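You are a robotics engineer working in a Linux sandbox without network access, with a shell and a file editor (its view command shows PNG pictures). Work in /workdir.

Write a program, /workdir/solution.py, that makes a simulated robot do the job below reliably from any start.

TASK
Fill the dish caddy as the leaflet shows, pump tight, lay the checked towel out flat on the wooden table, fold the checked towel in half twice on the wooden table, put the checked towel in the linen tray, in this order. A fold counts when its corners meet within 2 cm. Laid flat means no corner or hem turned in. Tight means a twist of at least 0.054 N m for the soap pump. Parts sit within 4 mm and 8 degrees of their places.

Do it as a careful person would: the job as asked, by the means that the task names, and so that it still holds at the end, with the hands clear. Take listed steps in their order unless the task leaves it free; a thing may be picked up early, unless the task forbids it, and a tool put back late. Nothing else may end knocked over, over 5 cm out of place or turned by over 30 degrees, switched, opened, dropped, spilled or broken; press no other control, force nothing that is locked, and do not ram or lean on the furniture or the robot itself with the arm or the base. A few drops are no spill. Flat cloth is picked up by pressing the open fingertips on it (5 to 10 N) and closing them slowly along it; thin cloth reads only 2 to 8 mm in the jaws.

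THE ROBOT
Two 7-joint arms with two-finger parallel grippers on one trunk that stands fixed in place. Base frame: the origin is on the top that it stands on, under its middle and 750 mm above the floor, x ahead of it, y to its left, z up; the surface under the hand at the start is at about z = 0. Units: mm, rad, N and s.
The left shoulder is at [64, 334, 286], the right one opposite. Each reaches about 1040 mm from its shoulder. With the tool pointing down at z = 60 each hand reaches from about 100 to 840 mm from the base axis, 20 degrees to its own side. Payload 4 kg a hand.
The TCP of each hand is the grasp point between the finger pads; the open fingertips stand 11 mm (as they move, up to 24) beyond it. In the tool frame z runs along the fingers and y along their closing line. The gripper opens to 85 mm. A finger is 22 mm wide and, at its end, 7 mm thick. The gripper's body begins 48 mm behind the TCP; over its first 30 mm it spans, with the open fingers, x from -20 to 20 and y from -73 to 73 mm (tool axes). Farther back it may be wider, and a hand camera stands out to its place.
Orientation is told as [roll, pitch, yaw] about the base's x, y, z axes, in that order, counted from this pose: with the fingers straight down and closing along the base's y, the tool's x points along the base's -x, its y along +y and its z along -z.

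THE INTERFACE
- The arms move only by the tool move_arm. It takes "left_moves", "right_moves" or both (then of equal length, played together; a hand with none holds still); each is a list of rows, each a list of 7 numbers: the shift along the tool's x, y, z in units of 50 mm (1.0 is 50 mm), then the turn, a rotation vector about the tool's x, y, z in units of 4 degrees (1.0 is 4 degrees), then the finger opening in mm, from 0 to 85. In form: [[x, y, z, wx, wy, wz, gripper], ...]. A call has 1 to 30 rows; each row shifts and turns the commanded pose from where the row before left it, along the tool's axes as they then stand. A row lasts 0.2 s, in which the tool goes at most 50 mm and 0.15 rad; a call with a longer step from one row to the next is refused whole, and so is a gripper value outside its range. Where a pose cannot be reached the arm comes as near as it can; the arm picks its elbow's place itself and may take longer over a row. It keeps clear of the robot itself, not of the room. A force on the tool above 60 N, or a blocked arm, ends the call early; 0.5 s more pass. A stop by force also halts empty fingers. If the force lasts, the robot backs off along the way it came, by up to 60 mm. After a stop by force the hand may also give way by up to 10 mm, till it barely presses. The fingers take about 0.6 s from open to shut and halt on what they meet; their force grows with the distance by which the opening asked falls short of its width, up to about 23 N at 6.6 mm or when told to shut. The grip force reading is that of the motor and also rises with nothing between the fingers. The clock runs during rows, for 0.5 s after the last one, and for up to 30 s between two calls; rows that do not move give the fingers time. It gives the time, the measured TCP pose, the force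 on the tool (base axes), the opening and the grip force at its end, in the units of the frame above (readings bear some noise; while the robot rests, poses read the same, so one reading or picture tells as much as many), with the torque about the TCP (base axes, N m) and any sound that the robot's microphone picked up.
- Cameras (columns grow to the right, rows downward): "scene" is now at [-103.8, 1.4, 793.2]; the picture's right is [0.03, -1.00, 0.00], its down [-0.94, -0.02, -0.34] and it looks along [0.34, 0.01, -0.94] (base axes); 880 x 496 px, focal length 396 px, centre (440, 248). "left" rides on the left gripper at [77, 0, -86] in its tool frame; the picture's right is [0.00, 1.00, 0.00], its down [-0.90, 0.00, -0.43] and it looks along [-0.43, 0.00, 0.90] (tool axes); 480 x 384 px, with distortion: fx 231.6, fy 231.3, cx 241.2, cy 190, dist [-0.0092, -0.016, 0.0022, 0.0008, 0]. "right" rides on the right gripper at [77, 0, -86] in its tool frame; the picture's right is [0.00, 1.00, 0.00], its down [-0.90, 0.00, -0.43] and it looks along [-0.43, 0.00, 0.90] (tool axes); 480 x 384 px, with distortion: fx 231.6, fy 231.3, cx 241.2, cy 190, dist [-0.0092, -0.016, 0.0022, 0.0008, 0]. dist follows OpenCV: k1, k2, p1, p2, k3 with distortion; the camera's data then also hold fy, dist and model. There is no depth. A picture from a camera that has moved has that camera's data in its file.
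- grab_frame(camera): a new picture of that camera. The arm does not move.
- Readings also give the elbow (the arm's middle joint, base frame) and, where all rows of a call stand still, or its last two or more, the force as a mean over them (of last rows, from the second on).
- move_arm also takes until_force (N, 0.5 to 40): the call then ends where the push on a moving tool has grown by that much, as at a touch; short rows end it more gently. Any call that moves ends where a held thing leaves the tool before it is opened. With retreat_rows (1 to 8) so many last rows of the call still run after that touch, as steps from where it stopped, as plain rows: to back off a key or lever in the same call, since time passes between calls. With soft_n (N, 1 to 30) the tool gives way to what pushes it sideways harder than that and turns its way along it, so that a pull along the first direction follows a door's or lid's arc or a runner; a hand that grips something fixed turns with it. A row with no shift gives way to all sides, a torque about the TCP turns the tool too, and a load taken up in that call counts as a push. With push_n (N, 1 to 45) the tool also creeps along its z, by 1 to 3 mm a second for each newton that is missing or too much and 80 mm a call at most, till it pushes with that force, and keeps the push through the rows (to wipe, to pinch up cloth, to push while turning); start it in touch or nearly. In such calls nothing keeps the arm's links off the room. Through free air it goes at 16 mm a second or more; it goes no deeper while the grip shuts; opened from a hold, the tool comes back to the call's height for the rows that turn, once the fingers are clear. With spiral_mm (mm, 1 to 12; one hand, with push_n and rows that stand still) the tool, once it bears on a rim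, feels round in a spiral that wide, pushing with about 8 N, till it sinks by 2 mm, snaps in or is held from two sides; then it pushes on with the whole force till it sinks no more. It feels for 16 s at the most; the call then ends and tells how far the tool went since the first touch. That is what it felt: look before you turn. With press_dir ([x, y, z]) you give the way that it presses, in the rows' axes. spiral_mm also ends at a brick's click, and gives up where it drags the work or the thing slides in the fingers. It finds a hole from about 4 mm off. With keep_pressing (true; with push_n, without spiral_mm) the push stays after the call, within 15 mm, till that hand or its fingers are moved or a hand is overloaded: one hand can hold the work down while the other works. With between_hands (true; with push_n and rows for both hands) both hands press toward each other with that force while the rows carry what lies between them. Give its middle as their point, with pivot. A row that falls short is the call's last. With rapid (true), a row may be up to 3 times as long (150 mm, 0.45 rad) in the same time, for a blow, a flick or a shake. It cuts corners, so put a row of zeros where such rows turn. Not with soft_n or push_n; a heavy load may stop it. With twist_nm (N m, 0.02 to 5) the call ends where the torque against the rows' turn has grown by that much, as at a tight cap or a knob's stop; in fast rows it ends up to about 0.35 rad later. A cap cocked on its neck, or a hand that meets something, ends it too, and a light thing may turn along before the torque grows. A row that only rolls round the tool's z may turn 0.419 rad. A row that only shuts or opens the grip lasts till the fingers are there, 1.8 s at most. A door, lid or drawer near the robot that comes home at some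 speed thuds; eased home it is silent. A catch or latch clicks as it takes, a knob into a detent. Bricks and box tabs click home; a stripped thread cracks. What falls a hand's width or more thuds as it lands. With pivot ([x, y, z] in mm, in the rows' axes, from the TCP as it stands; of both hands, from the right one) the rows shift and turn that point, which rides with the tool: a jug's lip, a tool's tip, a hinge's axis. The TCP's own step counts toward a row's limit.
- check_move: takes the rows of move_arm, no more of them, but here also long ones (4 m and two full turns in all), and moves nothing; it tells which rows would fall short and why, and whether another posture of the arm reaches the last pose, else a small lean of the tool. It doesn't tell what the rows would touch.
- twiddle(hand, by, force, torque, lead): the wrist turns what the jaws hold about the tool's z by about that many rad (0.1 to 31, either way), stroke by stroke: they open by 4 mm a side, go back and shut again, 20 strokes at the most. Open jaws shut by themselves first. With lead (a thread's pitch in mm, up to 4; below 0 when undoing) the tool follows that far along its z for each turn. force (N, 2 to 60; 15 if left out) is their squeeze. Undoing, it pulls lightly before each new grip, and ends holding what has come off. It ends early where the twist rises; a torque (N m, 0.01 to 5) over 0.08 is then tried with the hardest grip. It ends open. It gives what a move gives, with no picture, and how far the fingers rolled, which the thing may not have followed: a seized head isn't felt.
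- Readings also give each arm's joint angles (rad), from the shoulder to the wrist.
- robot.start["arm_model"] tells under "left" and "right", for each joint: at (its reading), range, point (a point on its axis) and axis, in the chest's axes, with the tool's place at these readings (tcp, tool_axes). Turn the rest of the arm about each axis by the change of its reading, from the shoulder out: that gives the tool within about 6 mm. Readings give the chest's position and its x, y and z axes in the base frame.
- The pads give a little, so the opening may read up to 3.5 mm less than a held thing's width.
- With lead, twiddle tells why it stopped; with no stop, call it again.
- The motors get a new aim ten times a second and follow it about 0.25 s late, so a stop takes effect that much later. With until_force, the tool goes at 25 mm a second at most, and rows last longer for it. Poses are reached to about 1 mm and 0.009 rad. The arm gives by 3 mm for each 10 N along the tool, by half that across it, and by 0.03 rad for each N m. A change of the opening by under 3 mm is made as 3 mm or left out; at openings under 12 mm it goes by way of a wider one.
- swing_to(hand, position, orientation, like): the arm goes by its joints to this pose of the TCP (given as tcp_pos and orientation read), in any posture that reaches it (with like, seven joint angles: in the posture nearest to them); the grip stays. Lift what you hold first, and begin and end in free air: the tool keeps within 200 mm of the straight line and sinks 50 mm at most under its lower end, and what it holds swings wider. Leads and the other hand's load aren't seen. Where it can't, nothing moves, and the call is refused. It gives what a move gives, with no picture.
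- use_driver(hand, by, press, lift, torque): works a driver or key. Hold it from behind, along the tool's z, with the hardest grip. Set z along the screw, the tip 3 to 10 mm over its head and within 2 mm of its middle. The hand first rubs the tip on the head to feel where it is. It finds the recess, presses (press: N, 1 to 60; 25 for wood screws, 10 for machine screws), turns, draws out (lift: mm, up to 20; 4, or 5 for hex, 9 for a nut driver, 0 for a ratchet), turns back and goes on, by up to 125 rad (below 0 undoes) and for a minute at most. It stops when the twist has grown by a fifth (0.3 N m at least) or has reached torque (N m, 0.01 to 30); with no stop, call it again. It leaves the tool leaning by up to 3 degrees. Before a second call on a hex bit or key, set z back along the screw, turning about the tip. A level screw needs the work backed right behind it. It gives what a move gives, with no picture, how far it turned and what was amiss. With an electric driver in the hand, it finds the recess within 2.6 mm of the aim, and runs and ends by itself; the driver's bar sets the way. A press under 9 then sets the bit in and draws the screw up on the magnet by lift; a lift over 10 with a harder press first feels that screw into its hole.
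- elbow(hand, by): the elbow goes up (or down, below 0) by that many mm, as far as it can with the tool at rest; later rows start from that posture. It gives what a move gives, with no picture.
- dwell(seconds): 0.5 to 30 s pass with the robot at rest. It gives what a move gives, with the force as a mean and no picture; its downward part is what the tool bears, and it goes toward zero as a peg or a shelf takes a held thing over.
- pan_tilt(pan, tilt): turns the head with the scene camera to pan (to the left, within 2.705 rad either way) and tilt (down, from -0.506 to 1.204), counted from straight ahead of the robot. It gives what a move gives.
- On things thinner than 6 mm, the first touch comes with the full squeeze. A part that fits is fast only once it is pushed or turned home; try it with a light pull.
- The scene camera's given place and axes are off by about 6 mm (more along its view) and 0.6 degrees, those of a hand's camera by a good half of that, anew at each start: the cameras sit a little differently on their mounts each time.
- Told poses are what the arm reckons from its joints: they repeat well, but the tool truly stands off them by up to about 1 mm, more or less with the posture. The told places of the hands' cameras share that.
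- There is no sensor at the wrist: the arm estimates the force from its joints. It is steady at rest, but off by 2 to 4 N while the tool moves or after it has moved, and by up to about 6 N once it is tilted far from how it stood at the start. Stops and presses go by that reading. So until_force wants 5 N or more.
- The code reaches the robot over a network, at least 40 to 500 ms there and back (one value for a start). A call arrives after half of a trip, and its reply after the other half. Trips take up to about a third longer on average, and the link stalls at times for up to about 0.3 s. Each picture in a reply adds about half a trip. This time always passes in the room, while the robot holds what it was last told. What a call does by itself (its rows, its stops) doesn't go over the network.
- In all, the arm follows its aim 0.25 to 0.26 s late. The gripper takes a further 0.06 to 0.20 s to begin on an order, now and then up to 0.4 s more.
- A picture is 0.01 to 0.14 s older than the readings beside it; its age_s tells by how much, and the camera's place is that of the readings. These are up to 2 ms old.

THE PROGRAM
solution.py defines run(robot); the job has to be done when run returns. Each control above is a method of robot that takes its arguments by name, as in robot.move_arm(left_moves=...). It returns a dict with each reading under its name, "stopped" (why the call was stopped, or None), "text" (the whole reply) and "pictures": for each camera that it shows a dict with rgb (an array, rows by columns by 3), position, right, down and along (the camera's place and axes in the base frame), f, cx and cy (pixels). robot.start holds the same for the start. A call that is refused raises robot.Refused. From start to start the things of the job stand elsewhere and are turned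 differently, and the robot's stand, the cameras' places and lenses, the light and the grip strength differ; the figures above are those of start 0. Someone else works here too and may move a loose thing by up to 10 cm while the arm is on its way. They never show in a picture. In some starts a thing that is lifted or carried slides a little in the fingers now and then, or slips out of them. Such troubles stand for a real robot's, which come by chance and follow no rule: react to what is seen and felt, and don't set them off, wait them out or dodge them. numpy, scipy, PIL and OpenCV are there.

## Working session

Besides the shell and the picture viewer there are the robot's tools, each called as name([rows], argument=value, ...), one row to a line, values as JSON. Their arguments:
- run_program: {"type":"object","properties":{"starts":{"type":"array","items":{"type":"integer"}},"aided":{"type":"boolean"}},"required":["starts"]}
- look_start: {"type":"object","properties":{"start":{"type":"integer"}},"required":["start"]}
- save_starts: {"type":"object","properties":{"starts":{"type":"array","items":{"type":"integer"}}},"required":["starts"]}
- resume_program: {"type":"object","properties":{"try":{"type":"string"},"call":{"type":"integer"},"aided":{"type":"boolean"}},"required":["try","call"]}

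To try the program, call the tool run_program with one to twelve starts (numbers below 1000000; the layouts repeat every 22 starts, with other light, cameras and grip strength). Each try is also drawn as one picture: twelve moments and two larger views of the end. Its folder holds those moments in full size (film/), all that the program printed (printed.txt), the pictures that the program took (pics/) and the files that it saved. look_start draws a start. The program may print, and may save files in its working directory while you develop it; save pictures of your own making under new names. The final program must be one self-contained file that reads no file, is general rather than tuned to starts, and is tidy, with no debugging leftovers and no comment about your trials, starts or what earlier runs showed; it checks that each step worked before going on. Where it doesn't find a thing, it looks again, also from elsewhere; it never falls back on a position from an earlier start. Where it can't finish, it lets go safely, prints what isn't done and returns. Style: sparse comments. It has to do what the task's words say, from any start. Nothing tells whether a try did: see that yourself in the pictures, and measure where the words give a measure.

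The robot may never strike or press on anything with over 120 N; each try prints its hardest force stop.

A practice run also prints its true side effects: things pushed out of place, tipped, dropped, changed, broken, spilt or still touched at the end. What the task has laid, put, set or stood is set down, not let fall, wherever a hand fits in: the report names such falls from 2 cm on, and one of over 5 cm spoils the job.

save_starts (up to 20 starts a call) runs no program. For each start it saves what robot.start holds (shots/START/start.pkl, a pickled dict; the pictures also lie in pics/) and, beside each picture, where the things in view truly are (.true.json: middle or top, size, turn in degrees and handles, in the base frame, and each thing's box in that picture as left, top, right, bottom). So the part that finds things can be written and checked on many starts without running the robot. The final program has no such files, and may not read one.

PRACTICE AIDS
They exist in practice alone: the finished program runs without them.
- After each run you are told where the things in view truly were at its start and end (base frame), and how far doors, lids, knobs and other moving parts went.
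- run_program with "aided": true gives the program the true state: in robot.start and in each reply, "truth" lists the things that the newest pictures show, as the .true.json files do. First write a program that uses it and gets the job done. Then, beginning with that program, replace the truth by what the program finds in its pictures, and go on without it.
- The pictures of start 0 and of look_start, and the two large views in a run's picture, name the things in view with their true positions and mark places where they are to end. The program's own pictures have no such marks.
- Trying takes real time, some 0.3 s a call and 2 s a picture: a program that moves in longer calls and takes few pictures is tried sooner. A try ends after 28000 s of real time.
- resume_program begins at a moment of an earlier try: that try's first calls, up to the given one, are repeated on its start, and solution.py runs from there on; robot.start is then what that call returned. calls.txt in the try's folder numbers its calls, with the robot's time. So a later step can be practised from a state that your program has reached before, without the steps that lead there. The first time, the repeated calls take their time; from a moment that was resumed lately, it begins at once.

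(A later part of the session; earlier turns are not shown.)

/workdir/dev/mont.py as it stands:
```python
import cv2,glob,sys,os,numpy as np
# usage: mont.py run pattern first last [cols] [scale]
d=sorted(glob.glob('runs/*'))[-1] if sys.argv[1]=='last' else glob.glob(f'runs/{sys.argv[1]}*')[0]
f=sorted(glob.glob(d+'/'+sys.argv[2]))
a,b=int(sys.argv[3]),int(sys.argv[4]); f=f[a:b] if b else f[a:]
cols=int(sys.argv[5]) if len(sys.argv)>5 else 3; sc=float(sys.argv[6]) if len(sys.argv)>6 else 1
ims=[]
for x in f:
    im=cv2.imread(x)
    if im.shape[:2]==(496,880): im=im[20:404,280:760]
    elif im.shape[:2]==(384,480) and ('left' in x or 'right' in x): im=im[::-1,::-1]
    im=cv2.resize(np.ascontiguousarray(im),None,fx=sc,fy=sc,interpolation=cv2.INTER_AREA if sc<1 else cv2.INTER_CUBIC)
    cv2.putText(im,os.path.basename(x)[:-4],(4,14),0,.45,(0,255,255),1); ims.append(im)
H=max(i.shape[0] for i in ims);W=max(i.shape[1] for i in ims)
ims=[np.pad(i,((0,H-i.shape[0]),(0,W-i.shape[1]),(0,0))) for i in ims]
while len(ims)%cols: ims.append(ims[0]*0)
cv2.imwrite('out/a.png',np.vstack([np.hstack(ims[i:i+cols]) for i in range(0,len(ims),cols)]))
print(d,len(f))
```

View /workdir/out/a.png

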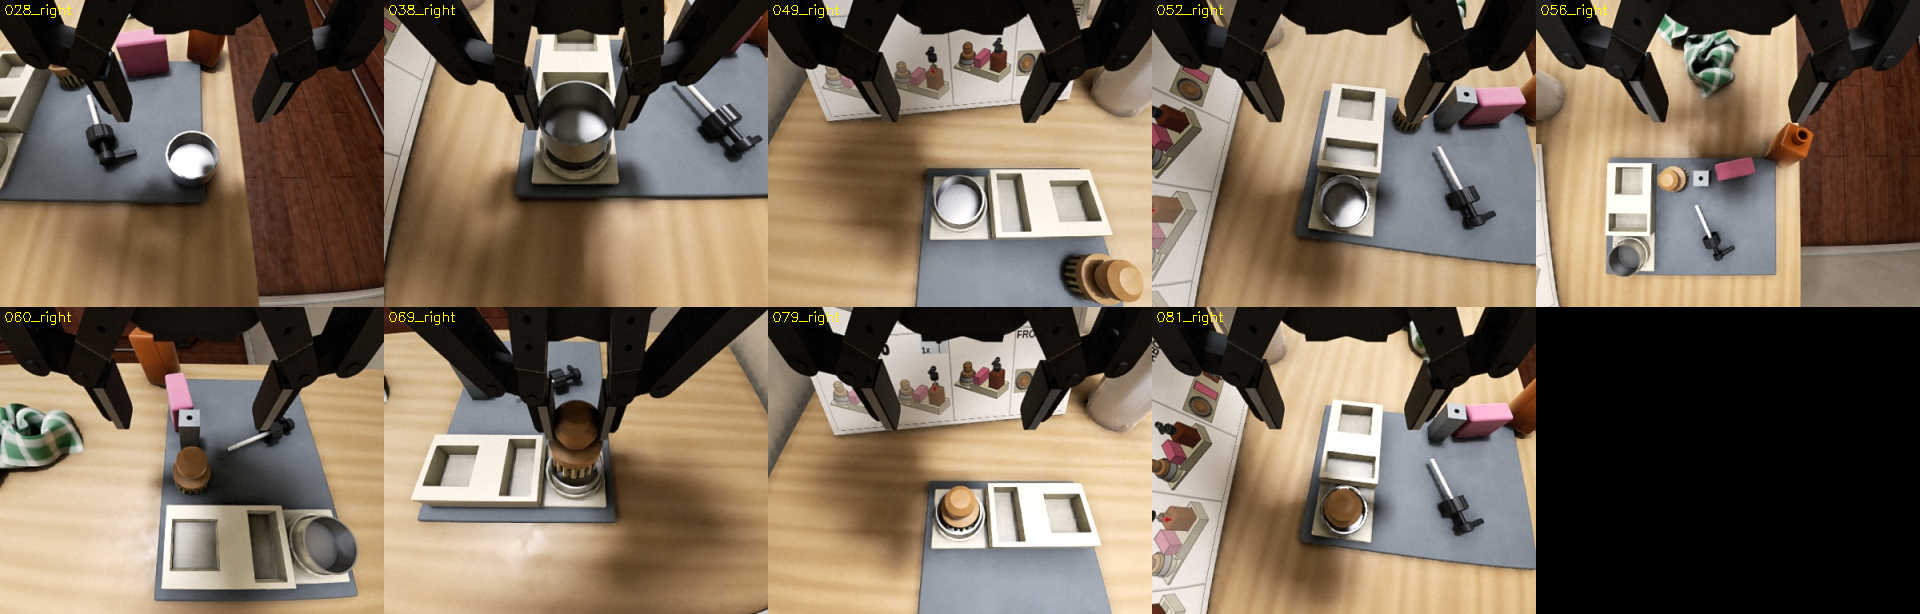

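run_program(starts=[1,19])

```text
start 1: the program crashed; ended at 1005 s after 494 calls; force stops 0; side effects: none; picture: runs/018_start1/film.png
truly, at the start (base frame, mm): drip cup middle [511.0, -626.0, 23.0], turned 0.0 degrees; palm brush middle [338.0, -488.0, 41.0], turned -78.0 degrees; dish sponge middle [444.0, -470.0, 34.0], turned -78.0 degrees; soap flask middle [536.0, -430.0, 53.0], turned 66.0 degrees; soap pump middle [405.0, -580.0, 20.0], turned 25.0 degrees; checked towel middle [367.0, -182.0, 20.0], its own corners [[379.0, -284.0, 1.0], [458.0, -228.0, 6.0], [250.0, -95.0, 1.0], [249.0, -77.0, 16.0]], 22% lying open; wooden table top [165.0, -230.0, 0.0], turned -90.0 degrees; towel tray top [357.0, 117.0, 4.0], turned 93.0 degrees; caddy leaflet middle [-2.0, -645.0, 133.0], turned 97.0 degrees; dish caddy middle [260.0, -560.0, 22.0], turned 90.0 degrees; linen tray middle [357.0, 117.0, 14.0], turned 93.0 degrees; caddy board middle [365.0, -560.0, 35.0], turned 90.0 degrees
truly, at the end (base frame, mm): palm brush middle [258.0, -624.0, 51.0], turned -79.0 degrees; dish sponge middle [263.0, -565.0, 50.0], turned -93.0 degrees; soap flask middle [536.0, -430.0, 53.0], turned 66.0 degrees; soap pump middle [405.0, -580.0, 20.0], turned 25.0 degrees; checked towel middle [367.0, -182.0, 20.0], its own corners [[379.0, -284.0, 1.0], [458.0, -228.0, 6.0], [250.0, -95.0, 1.0], [249.0, -77.0, 16.0]], 22% lying open; wooden table top [165.0, -230.0, 0.0], turned -90.0 degrees; towel tray top [357.0, 117.0, 4.0], turned 93.0 degrees; linen tray middle [357.0, 117.0, 14.0], turned 93.0 degrees; dish caddy middle [260.0, -561.0, 22.0], turned 86.0 degrees; caddy board middle [365.0, -560.0, 35.0], turned 90.0 degrees
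sponge: the sponge was not found
sponge: the sponge was not found
sponge: the sponge was not found
sponge: the sponge was not found
sponge: the sponge was not found
sponge: the sponge was not found
sponge: the sponge was not found
Traceback (most recent call last):
  File "solution.py", line 1068, in run
    Caddy(rig).fill()
    ~~~~~~~~~~~~~~~^^
  File "solution.py", line 1036, in fill
    raise Failed(f"the {part.name} could not be put in its place")
<run_path>.Failed: the sponge could not be put in its place

start 19: the program crashed; ended at 439 s after 239 calls; force stops 0; side effects: none; picture: runs/018_start19/film.png
truly, at the start (base frame, mm): drip cup middle [522.0, -608.0, 23.0], turned -4.0 degrees; palm brush middle [443.0, -554.0, 41.0], turned -73.0 degrees; dish sponge middle [421.0, -676.0, 33.0], turned 145.0 degrees; soap flask middle [435.0, -387.0, 23.0], turned 18.0 degrees; soap pump middle [360.0, -456.0, 12.0], turned 174.0 degrees; checked towel middle [243.0, -218.0, 19.0], its own corners [[282.0, -324.0, 1.0], [339.0, -228.0, 6.0], [109.0, -164.0, 1.0], [119.0, -182.0, 2.0]], 24% lying open; wooden table top [165.0, -230.0, 0.0], turned -90.0 degrees; towel tray top [370.0, 95.0, 4.0], turned 81.0 degrees; caddy board middle [365.0, -560.0, 35.0], turned 90.0 degrees; dish caddy middle [260.0, -560.0, 22.0], turned 90.0 degrees; linen tray middle [370.0, 95.0, 14.0], turned 81.0 degrees; caddy leaflet middle [77.0, -668.0, 133.0], turned 86.0 degrees
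truly, at the end (base frame, mm): drip cup middle [259.0, -622.0, 29.0], turned -5.0 degrees; palm brush middle [259.0, -624.0, 51.0], turned -75.0 degrees; dish sponge middle [262.0, -562.0, 40.0], turned 88.0 degrees; soap flask middle [265.0, -491.0, 63.0], turned -2.0 degrees; soap pump middle [135.0, -438.0, 12.0], turned 88.0 degrees; checked towel middle [244.0, -218.0, 18.0], its own corners [[286.0, -326.0, 1.0], [339.0, -229.0, 5.0], [109.0, -164.0, 1.0], [119.0, -182.0, 2.0]], 24% lying open; wooden table top [165.0, -230.0, 0.0], turned -90.0 degrees; towel tray top [370.0, 95.0, 4.0], turned 81.0 degrees; dish caddy middle [262.0, -559.0, 22.0], turned 88.0 degrees; caddy board middle [365.0, -560.0, 35.0], turned 90.0 degrees; caddy leaflet middle [77.0, -668.0, 133.0], turned 86.0 degrees; linen tray middle [370.0, 95.0, 14.0], turned 81.0 degrees
pump: the part is not seen in the hand
pump: the part is not seen in the hand
pump: stopped in row 2 (right hand): the arm was blocked (forearm on something outside); the commanded pose is now the measured one
pump: the right hand fell short of its goal
pump: the right hand fell short of its goal
pump: the part is not seen in the hand
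Traceback (most recent call last):
  File "solution.py", line 1068, in run
    Caddy(rig).fill()
    ~~~~~~~~~~~~~~~^^
  File "solution.py", line 1036, in fill
    raise Failed(f"the {part.name} could not be put in its place")
<run_path>.Failed: the pump could not be put in its place
```

```bash
cd /workdir; tail -n +18 runs/018_start1/log.txt; tail -n +7 runs/018_start19/log.txt
```

```text
in hand #57 [-0.5  0.1  0.2] [-0.1 -0.  -0. ]
  #59 t114 move_arm {'until_force': 7} r[ 258.2 -625.    73.3] F[-0.3 -0.1 -0.3] w54.4/19.8 stopped in row 3 (right hand): TOUCH row's line, as far along as the tool got
lower 14.2
  #60 t128 move_arm {'push_n': 9, 'spiral_mm': 4} r[ 252.1 -624.8   57.4] F[-0.5 -1.   0.1] w54.0/19.8 stopped in row 2 (right hand): it sank and bears again, or is held from two sides; the commanded pose is now t the right tool went since the first touch: [-7.1, 0.9, -14.0]
feel -1.7
inspect #70 drip cup False [ 254.7 -624.1   30.1] t0 s0.51 [-3.3  0.2  1.1]
  #79 t156 move_arm {'until_force': 11} r[ 252.8 -624.    60.1] F[ 0.4 -0.9 -0.1] w73.2/0.1 
took #80 drip cup w 54.8 21.4 held [ 0.1 -0.1 30.1] [-109.1  142.8    0.2]
in hand #84 [-0.7 -0.1  0.2] [-0.1  0.1 -0. ]
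  #86 t163 move_arm {'until_force': 7} r[ 258.5 -624.5   73.6] F[0.1 0.4 0.9] w54.8/21.3 stopped in row 3 (right hand): TOUCH row's line, as far along as the tool got
lower 14.3
  #87 t172 move_arm {'push_n': 9, 'spiral_mm': 4} r[ 254.7 -624.    57.6] F[-1.1 -0.9 -0.3] w54.8/20.8 stopped in row 2 (right hand): it sank and bears again, or is held from two sides; the commanded pose is now t the right tool went since the first touch: [-3.7, 0.5, -15.5]
feel -1.7
inspect #97 drip cup True [ 256.4 -624.5   30.4] t0 s0.47 [-1.6 -0.2  1.4]
  #106 t200 move_arm {'until_force': 11} r[ 338.  -488.3   73.1] F[-0.4  0.1 -0.2] w50.0/0.0 
took #107 palm brush w 31.2 19.7 held [ 0.2 -0.1 32.8] [  -0.2 -180.    -0.3]
in hand #110 [ 0.3 -0.3 -1.1] [-0.   1.2  0. ]
  #112 t209 move_arm {'until_force': 7} r[ 258.7 -623.9   83.4] F[-1.3 -0.5  0.4] w31.2/19.8 stopped in row 5 (right hand): TOUCH row's line, as far along as the tool got
lower 2.1
inspect #120 palm brush True [ 256.8 -624.2   51.8] t1 s0.63 [-1.2  0.1  2.3]
  #128 t236 move_arm {'until_force': 11} r[ 444.6 -471.6   58.6] F[ 0.7 -0.3 -1. ] w46.4/0.0 
took #129 sponge w 18.4 7.5 held [ 0.8  0.9 24.7] [  -0.  -179.8   -0.3]
in hand #133 [-1.8  0.1  5.4] [-0.1 -0.2  0.1]
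  #135 t245 move_arm {'until_force': 7} r[ 256.9 -564.2   86.1] F[-0.2 -0.8 -0.4] w18.4/7.1 stopped in row 4 (right hand): TOUCH row's line, as far along as the tool got
lower 16.1
  #136 t250 move_arm {'push_n': 9, 'spiral_mm': 4} r[ 264.4 -565.8   72.9] F[ 0.1 -1.4 -0.5] w18.4/7.5 stopped in row 2 (right hand): it sank and bears again, or is held from two sides; the commanded pose is now t the right tool went since the first touch: [6.5, -1.2, -11.8]
feel 2.9
inspect #144 sponge False [ 258.7 -564.5   40.1] t0 s0.26 [ 0.5 -0.3  0.1]
found flask [ 534.7 -431.    53.7] t13 s0.63
found sponge None
found pump [ 402.1 -598.7   22.7] t90 s0.73
found sponge None
found sponge None
found sponge [ 256.5 -561.5   36.6] t2 s0.32
found sponge None
found sponge [ 488.  -433.8   29.9] t8 s0.02
found flask [ 535.  -430.7   52.5] t14 s0.64
found sponge None
found pump [ 402.3 -598.7   22.5] t90 s0.75
found sponge None
found sponge None
found sponge [ 256.6 -561.7   36.8] t2 s0.36
found sponge None
found sponge [ 494.2 -450.9   25.9] t1 s0.03
found flask [ 534.8 -431.    53. ] t14 s0.64
found sponge None
found pump [ 402.2 -598.8   22.5] t90 s0.75
found sponge None
found sponge None
found sponge [ 257.  -561.2   36.8] t1 s0.34
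found sponge None
found sponge [ 493.1 -447.2   30.7] t9 s0.03
found flask [ 534.8 -430.9   53.2] t13 s0.64
found sponge None
found pump [ 402.4 -598.6   22.8] t90 s0.75
found sponge None
found sponge None
found sponge [ 257.3 -561.5   37.2] t2 s0.33
found sponge None
found sponge [ 493.  -446.8   30.6] t9 s0.02
found flask [ 534.9 -430.9   52.6] t13 s0.64
found sponge None
found pump [ 402.2 -599.1   21.9] t90 s0.75
found sponge None
found sponge None
found sponge [ 259.6 -562.6   37.2] t1 s0.28
found sponge None
found sponge [ 503.7 -435.    30.2] t11 s0.03
found flask [ 534.8 -430.9   53.1] t13 s0.64
found sponge None
found pump [ 402.2 -598.8   22.6] t90 s0.75
found sponge None
found sponge None
found sponge [ 257.3 -561.6   37.4] t2 s0.34
found sponge None
found sponge [ 495.8 -450.9   31.8] t90 s0.02
found flask [ 534.8 -430.9   53.4] t13 s0.63
found sponge None
found pump [ 402.3 -598.8   22.6] t90 s0.73
found sponge None
found sponge None
found sponge [ 256.4 -561.5   36.7] t2 s0.33
found sponge [ 539.1 -394.5   13. ] t89 s0.00
found sponge [ 490.9 -443.6   33.9] t1 s0.03
  #25 t46 move_arm {'until_force': 11} r[ 521.  -605.4   45.1] F[-1.1 -0.1 -0.1] w73.3/0.0 
took #26 drip cup w 54.7 21.4 held [ 0.1  0.8 22.5] [155.8  89.8   0.4]
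in hand #30 [-1.4 -0.5 -0.3] [ 0.  -0.7 -0. ]
  #32 t56 move_arm {'until_force': 7} r[ 260.4 -621.8   51.7] F[ 0.6 -0.2  0.1] w54.7/21.2 stopped in row 4 (right hand): TOUCH row's line, as far along as the tool got
lower 0.5
inspect #42 drip cup True [ 260.3 -621.3   30.9] t0 s0.60 [0.2 1.3 1.9]
  #51 t81 move_arm {'until_force': 11} r[ 443.6 -551.    74.3] F[-0.4 -0.4 -1.7] w50.0/0.1 
took #52 palm brush w 31.7 21.1 held [-0.5  0.4 33.4] [  0.1 179.9   0.1]
in hand #55 [ 0.5 -0.3 -0.6] [0.2 0.1 0. ]
  #57 t90 move_arm {'until_force': 7} r[ 260.4 -622.5   84.5] F[-1.3  0.3  0.1] w31.7/20.9 stopped in row 5 (right hand): TOUCH row's line, as far along as the tool got
lower 2.2
inspect #65 palm brush True [ 260.7 -622.8   52. ] t0 s0.62 [ 0.7 -0.1  2.5]
  #73 t116 move_arm {'until_force': 11} r[ 421.3 -679.6   57.4] F[-0.7  0.8  0.9] w46.4/0.1 
took #74 sponge w 18.7 6.1 held [ 0.4 -0.  25. ] [ -0.5 179.9  -0.1]
  #76 t122 elbow {'hand': 'right', 'by': 57.75} r[ 420.4 -680.1  152.7] F[-0.2  0.3 -1.2] w18.7/6.4 
in hand #79 [-0.1  0.1  6. ] [-0.  -1.4  0.1]
  #81 t129 move_arm {'until_force': 7} r[ 259.7 -562.6   72.5] F[-0.1  0.7 -0.8] w18.7/6.1 stopped in row 5 (right hand): TOUCH row's line, as far along as the tool got
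lower 1.5
inspect #89 sponge True [ 260.5 -561.5   41.8] t1 s0.56 [0.5 1.  1.8]
  #98 t153 move_arm {'until_force': 11} r[ 427.2 -363.1   35.2] F[0.9 0.1 1.2] w64.4/0.1 
took #99 flask w 46.4 21.5 held [-11.7  -0.   24.3] [163.1  -0.5  76. ]
in hand #103 [-0.  -0.1  0.1] [ 0.4 -1.1 -0.1]
  #105 t163 move_arm {'until_force': 7} r[ 260.9 -501.6  108.8] F[-0.9  0.   0.3] w46.1/20.7 stopped in row 3 (right hand): TOUCH row's line, as far along as the tool got
lower 21.9
  #106 t180 move_arm {'push_n': 9, 'spiral_mm': 4} r[ 263.2 -507.8  104.9] F[-2.4  3.1  5.7] w46.1/20.5  the right tool went since the first touch: [2.5, -5.7, -3.7]
feel 18.0
in hand #108 [-2.  -0.   5.7] [-0.1  1.2  0.1]
  #110 t183 move_arm {'until_force': 7} r[ 261.1 -504.2  110.8] F[-1.4  1.   0.9] w46.1/21.1 stopped in row 3 (right hand): TOUCH row's line, as far along as the tool got
lower 18.4
  #111 t203 move_arm {'push_n': 9, 'spiral_mm': 4} r[ 263.4 -508.3   87.4] F[-1.2  1.5  1.7] w46.1/21.1 stopped in row 2 (right hand): it sank and bears again, or is held from two sides; the commanded pose is now t the right tool went since the first touch: [2.5, -4.1, -23.1]
feel -5.0
  #116 t210 elbow {'hand': 'right', 'by': 35.9} r[ 260.6 -552.2  159.7] F[-0.9  1.  -0.8] w85.1/0.0 
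inspect #120 flask True [ 260.9 -489.3   64.2] t0 s0.31 [0.9 0.9 1.7]
  #128 t233 move_arm {'until_force': 11} r[ 371.1 -427.4   29. ] F[0.3 0.1 0.4] w48.4/0.1 
took #129 pump w 28.8 21.0 held [-0.3  0.3 19.1] [-116.3   81.4  -54.4]
  #131 t239 elbow {'hand': 'right', 'by': 37.02} r[ 370.6 -426.3  199.1] F[ 1.4 -0.5 -0.4] w28.8/21.1 
  #138 t255 elbow {'hand': 'right', 'by': 273.41} r[ 430.6 -423.2  245.3] F[ 0.5  0.1 -1.1] w85.1/0.0 
  #140 t263 swing_to {'hand': 'right'} r[ 395.8 -530.4  329.8] F[-0.8  0.3 -0.6] w85.1/0.0 
found pump [ 327.7 -339.4   18.2] t87 s0.45
  #152 t281 move_arm {'until_force': 11} r[ 328.4 -336.8   34.7] F[ 0.3  0.2 -0.6] w48.4/0.0 
took #153 pump w 29.2 20.9 held [-0.1 -0.9 17.9] [ 54.6 -77.6 -54.5]
  #157 t293 move_arm {'until_force': 7} r[ 460.6 -602.2   45. ] F[-0.4 -0.4  0.6] w28.8/20.5 stopped in row 3 (right hand): TOUCH row's line, as far along as the tool got
lower 4.5
found pump [ 460.2 -600.2   22.5] t91 s0.69
  #175 t322 move_arm {'until_force': 11} r[ 467.1 -592.9   36.1] F[ 1.2 -0.5 -0.3] w48.4/0.1 
took #176 pump w 29.2 21.0 held [-0.8  0.5 18.5] [116.1  81.5  54.5]
  #182 t337 move_arm {} r[ 259.8 -495.9  208.6] F[-1.   1.8  0.1] w85.1/0.1 stopped in row 2 (right hand): the arm was blocked (forearm on something outside); the commanded pose is now t the right forearm leant on something, up to 31 N
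  #185 t342 elbow {'hand': 'right', 'by': 278.12} r[ 259.8 -495.9  208.4] F[-2.7  1.8 -0.2] w85.1/0.1 
  #189 t349 elbow {'hand': 'right', 'by': 31.92} r[ 324.  -469.7  223.5] F[-0.9  1.1  0. ] w85.1/0.1 
  #193 t353 elbow {'hand': 'right', 'by': 40.45} r[ 327.8 -469.5  225.4] F[-1.2  1.2  0.6] w85.1/0.1 
  #196 t360 elbow {'hand': 'right', 'by': 320.09} r[ 430.  -422.8  244.8] F[-0.2 -1.6 -1. ] w85.1/0.1 
  #198 t368 swing_to {'hand': 'right'} r[ 395.2 -530.8  329.8] F[-0.5  0.8  0.5] w85.1/0.0 
found pump [ 300.7 -417.2   16. ] t91 s0.54
  #210 t391 move_arm {'until_force': 11} r[ 303.3 -416.1   32.9] F[-0.8 -0.7  0.8] w48.4/0.0 
took #211 pump w 29.5 21.0 held [-0.5  0.1 17.1] [ -8.2 -89.9   7.9]
  #215 t400 move_arm {'until_force': 7} r[ 461.5 -605.    53.3] F[-0.9 -1.1 -0.2] w29.5/21.3 
lower -2.8
found pump [ 464.3 -607.3   23.6] t91 s0.64
  #233 t428 move_arm {'until_force': 11} r[ 473.8 -600.5   37.1] F[ 0.2 -2.2 -0.8] w48.1/0.0 
took #234 pump w 28.8 20.7 held [-1.  -0.2 18.7] [115.8  81.4  54.7]
```

```bash
cd /workdir; python3 - <<'E'
import glob,cv2,numpy as np
f=sorted(glob.glob('runs/018_start19/pics/*_right.png')); print([x[-13:-10] for x in f][14:34])
E
python3 dev/mont.py 018_start19 'pics/*_right.png' 17 29 4 0.8
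```

```text
['067', '077', '080', '082', '086', '097', '106', '108', '110', '115', '124', '130', '142', '144', '146', '150', '159', '163', '169', '171']
runs/018_start19 12
```

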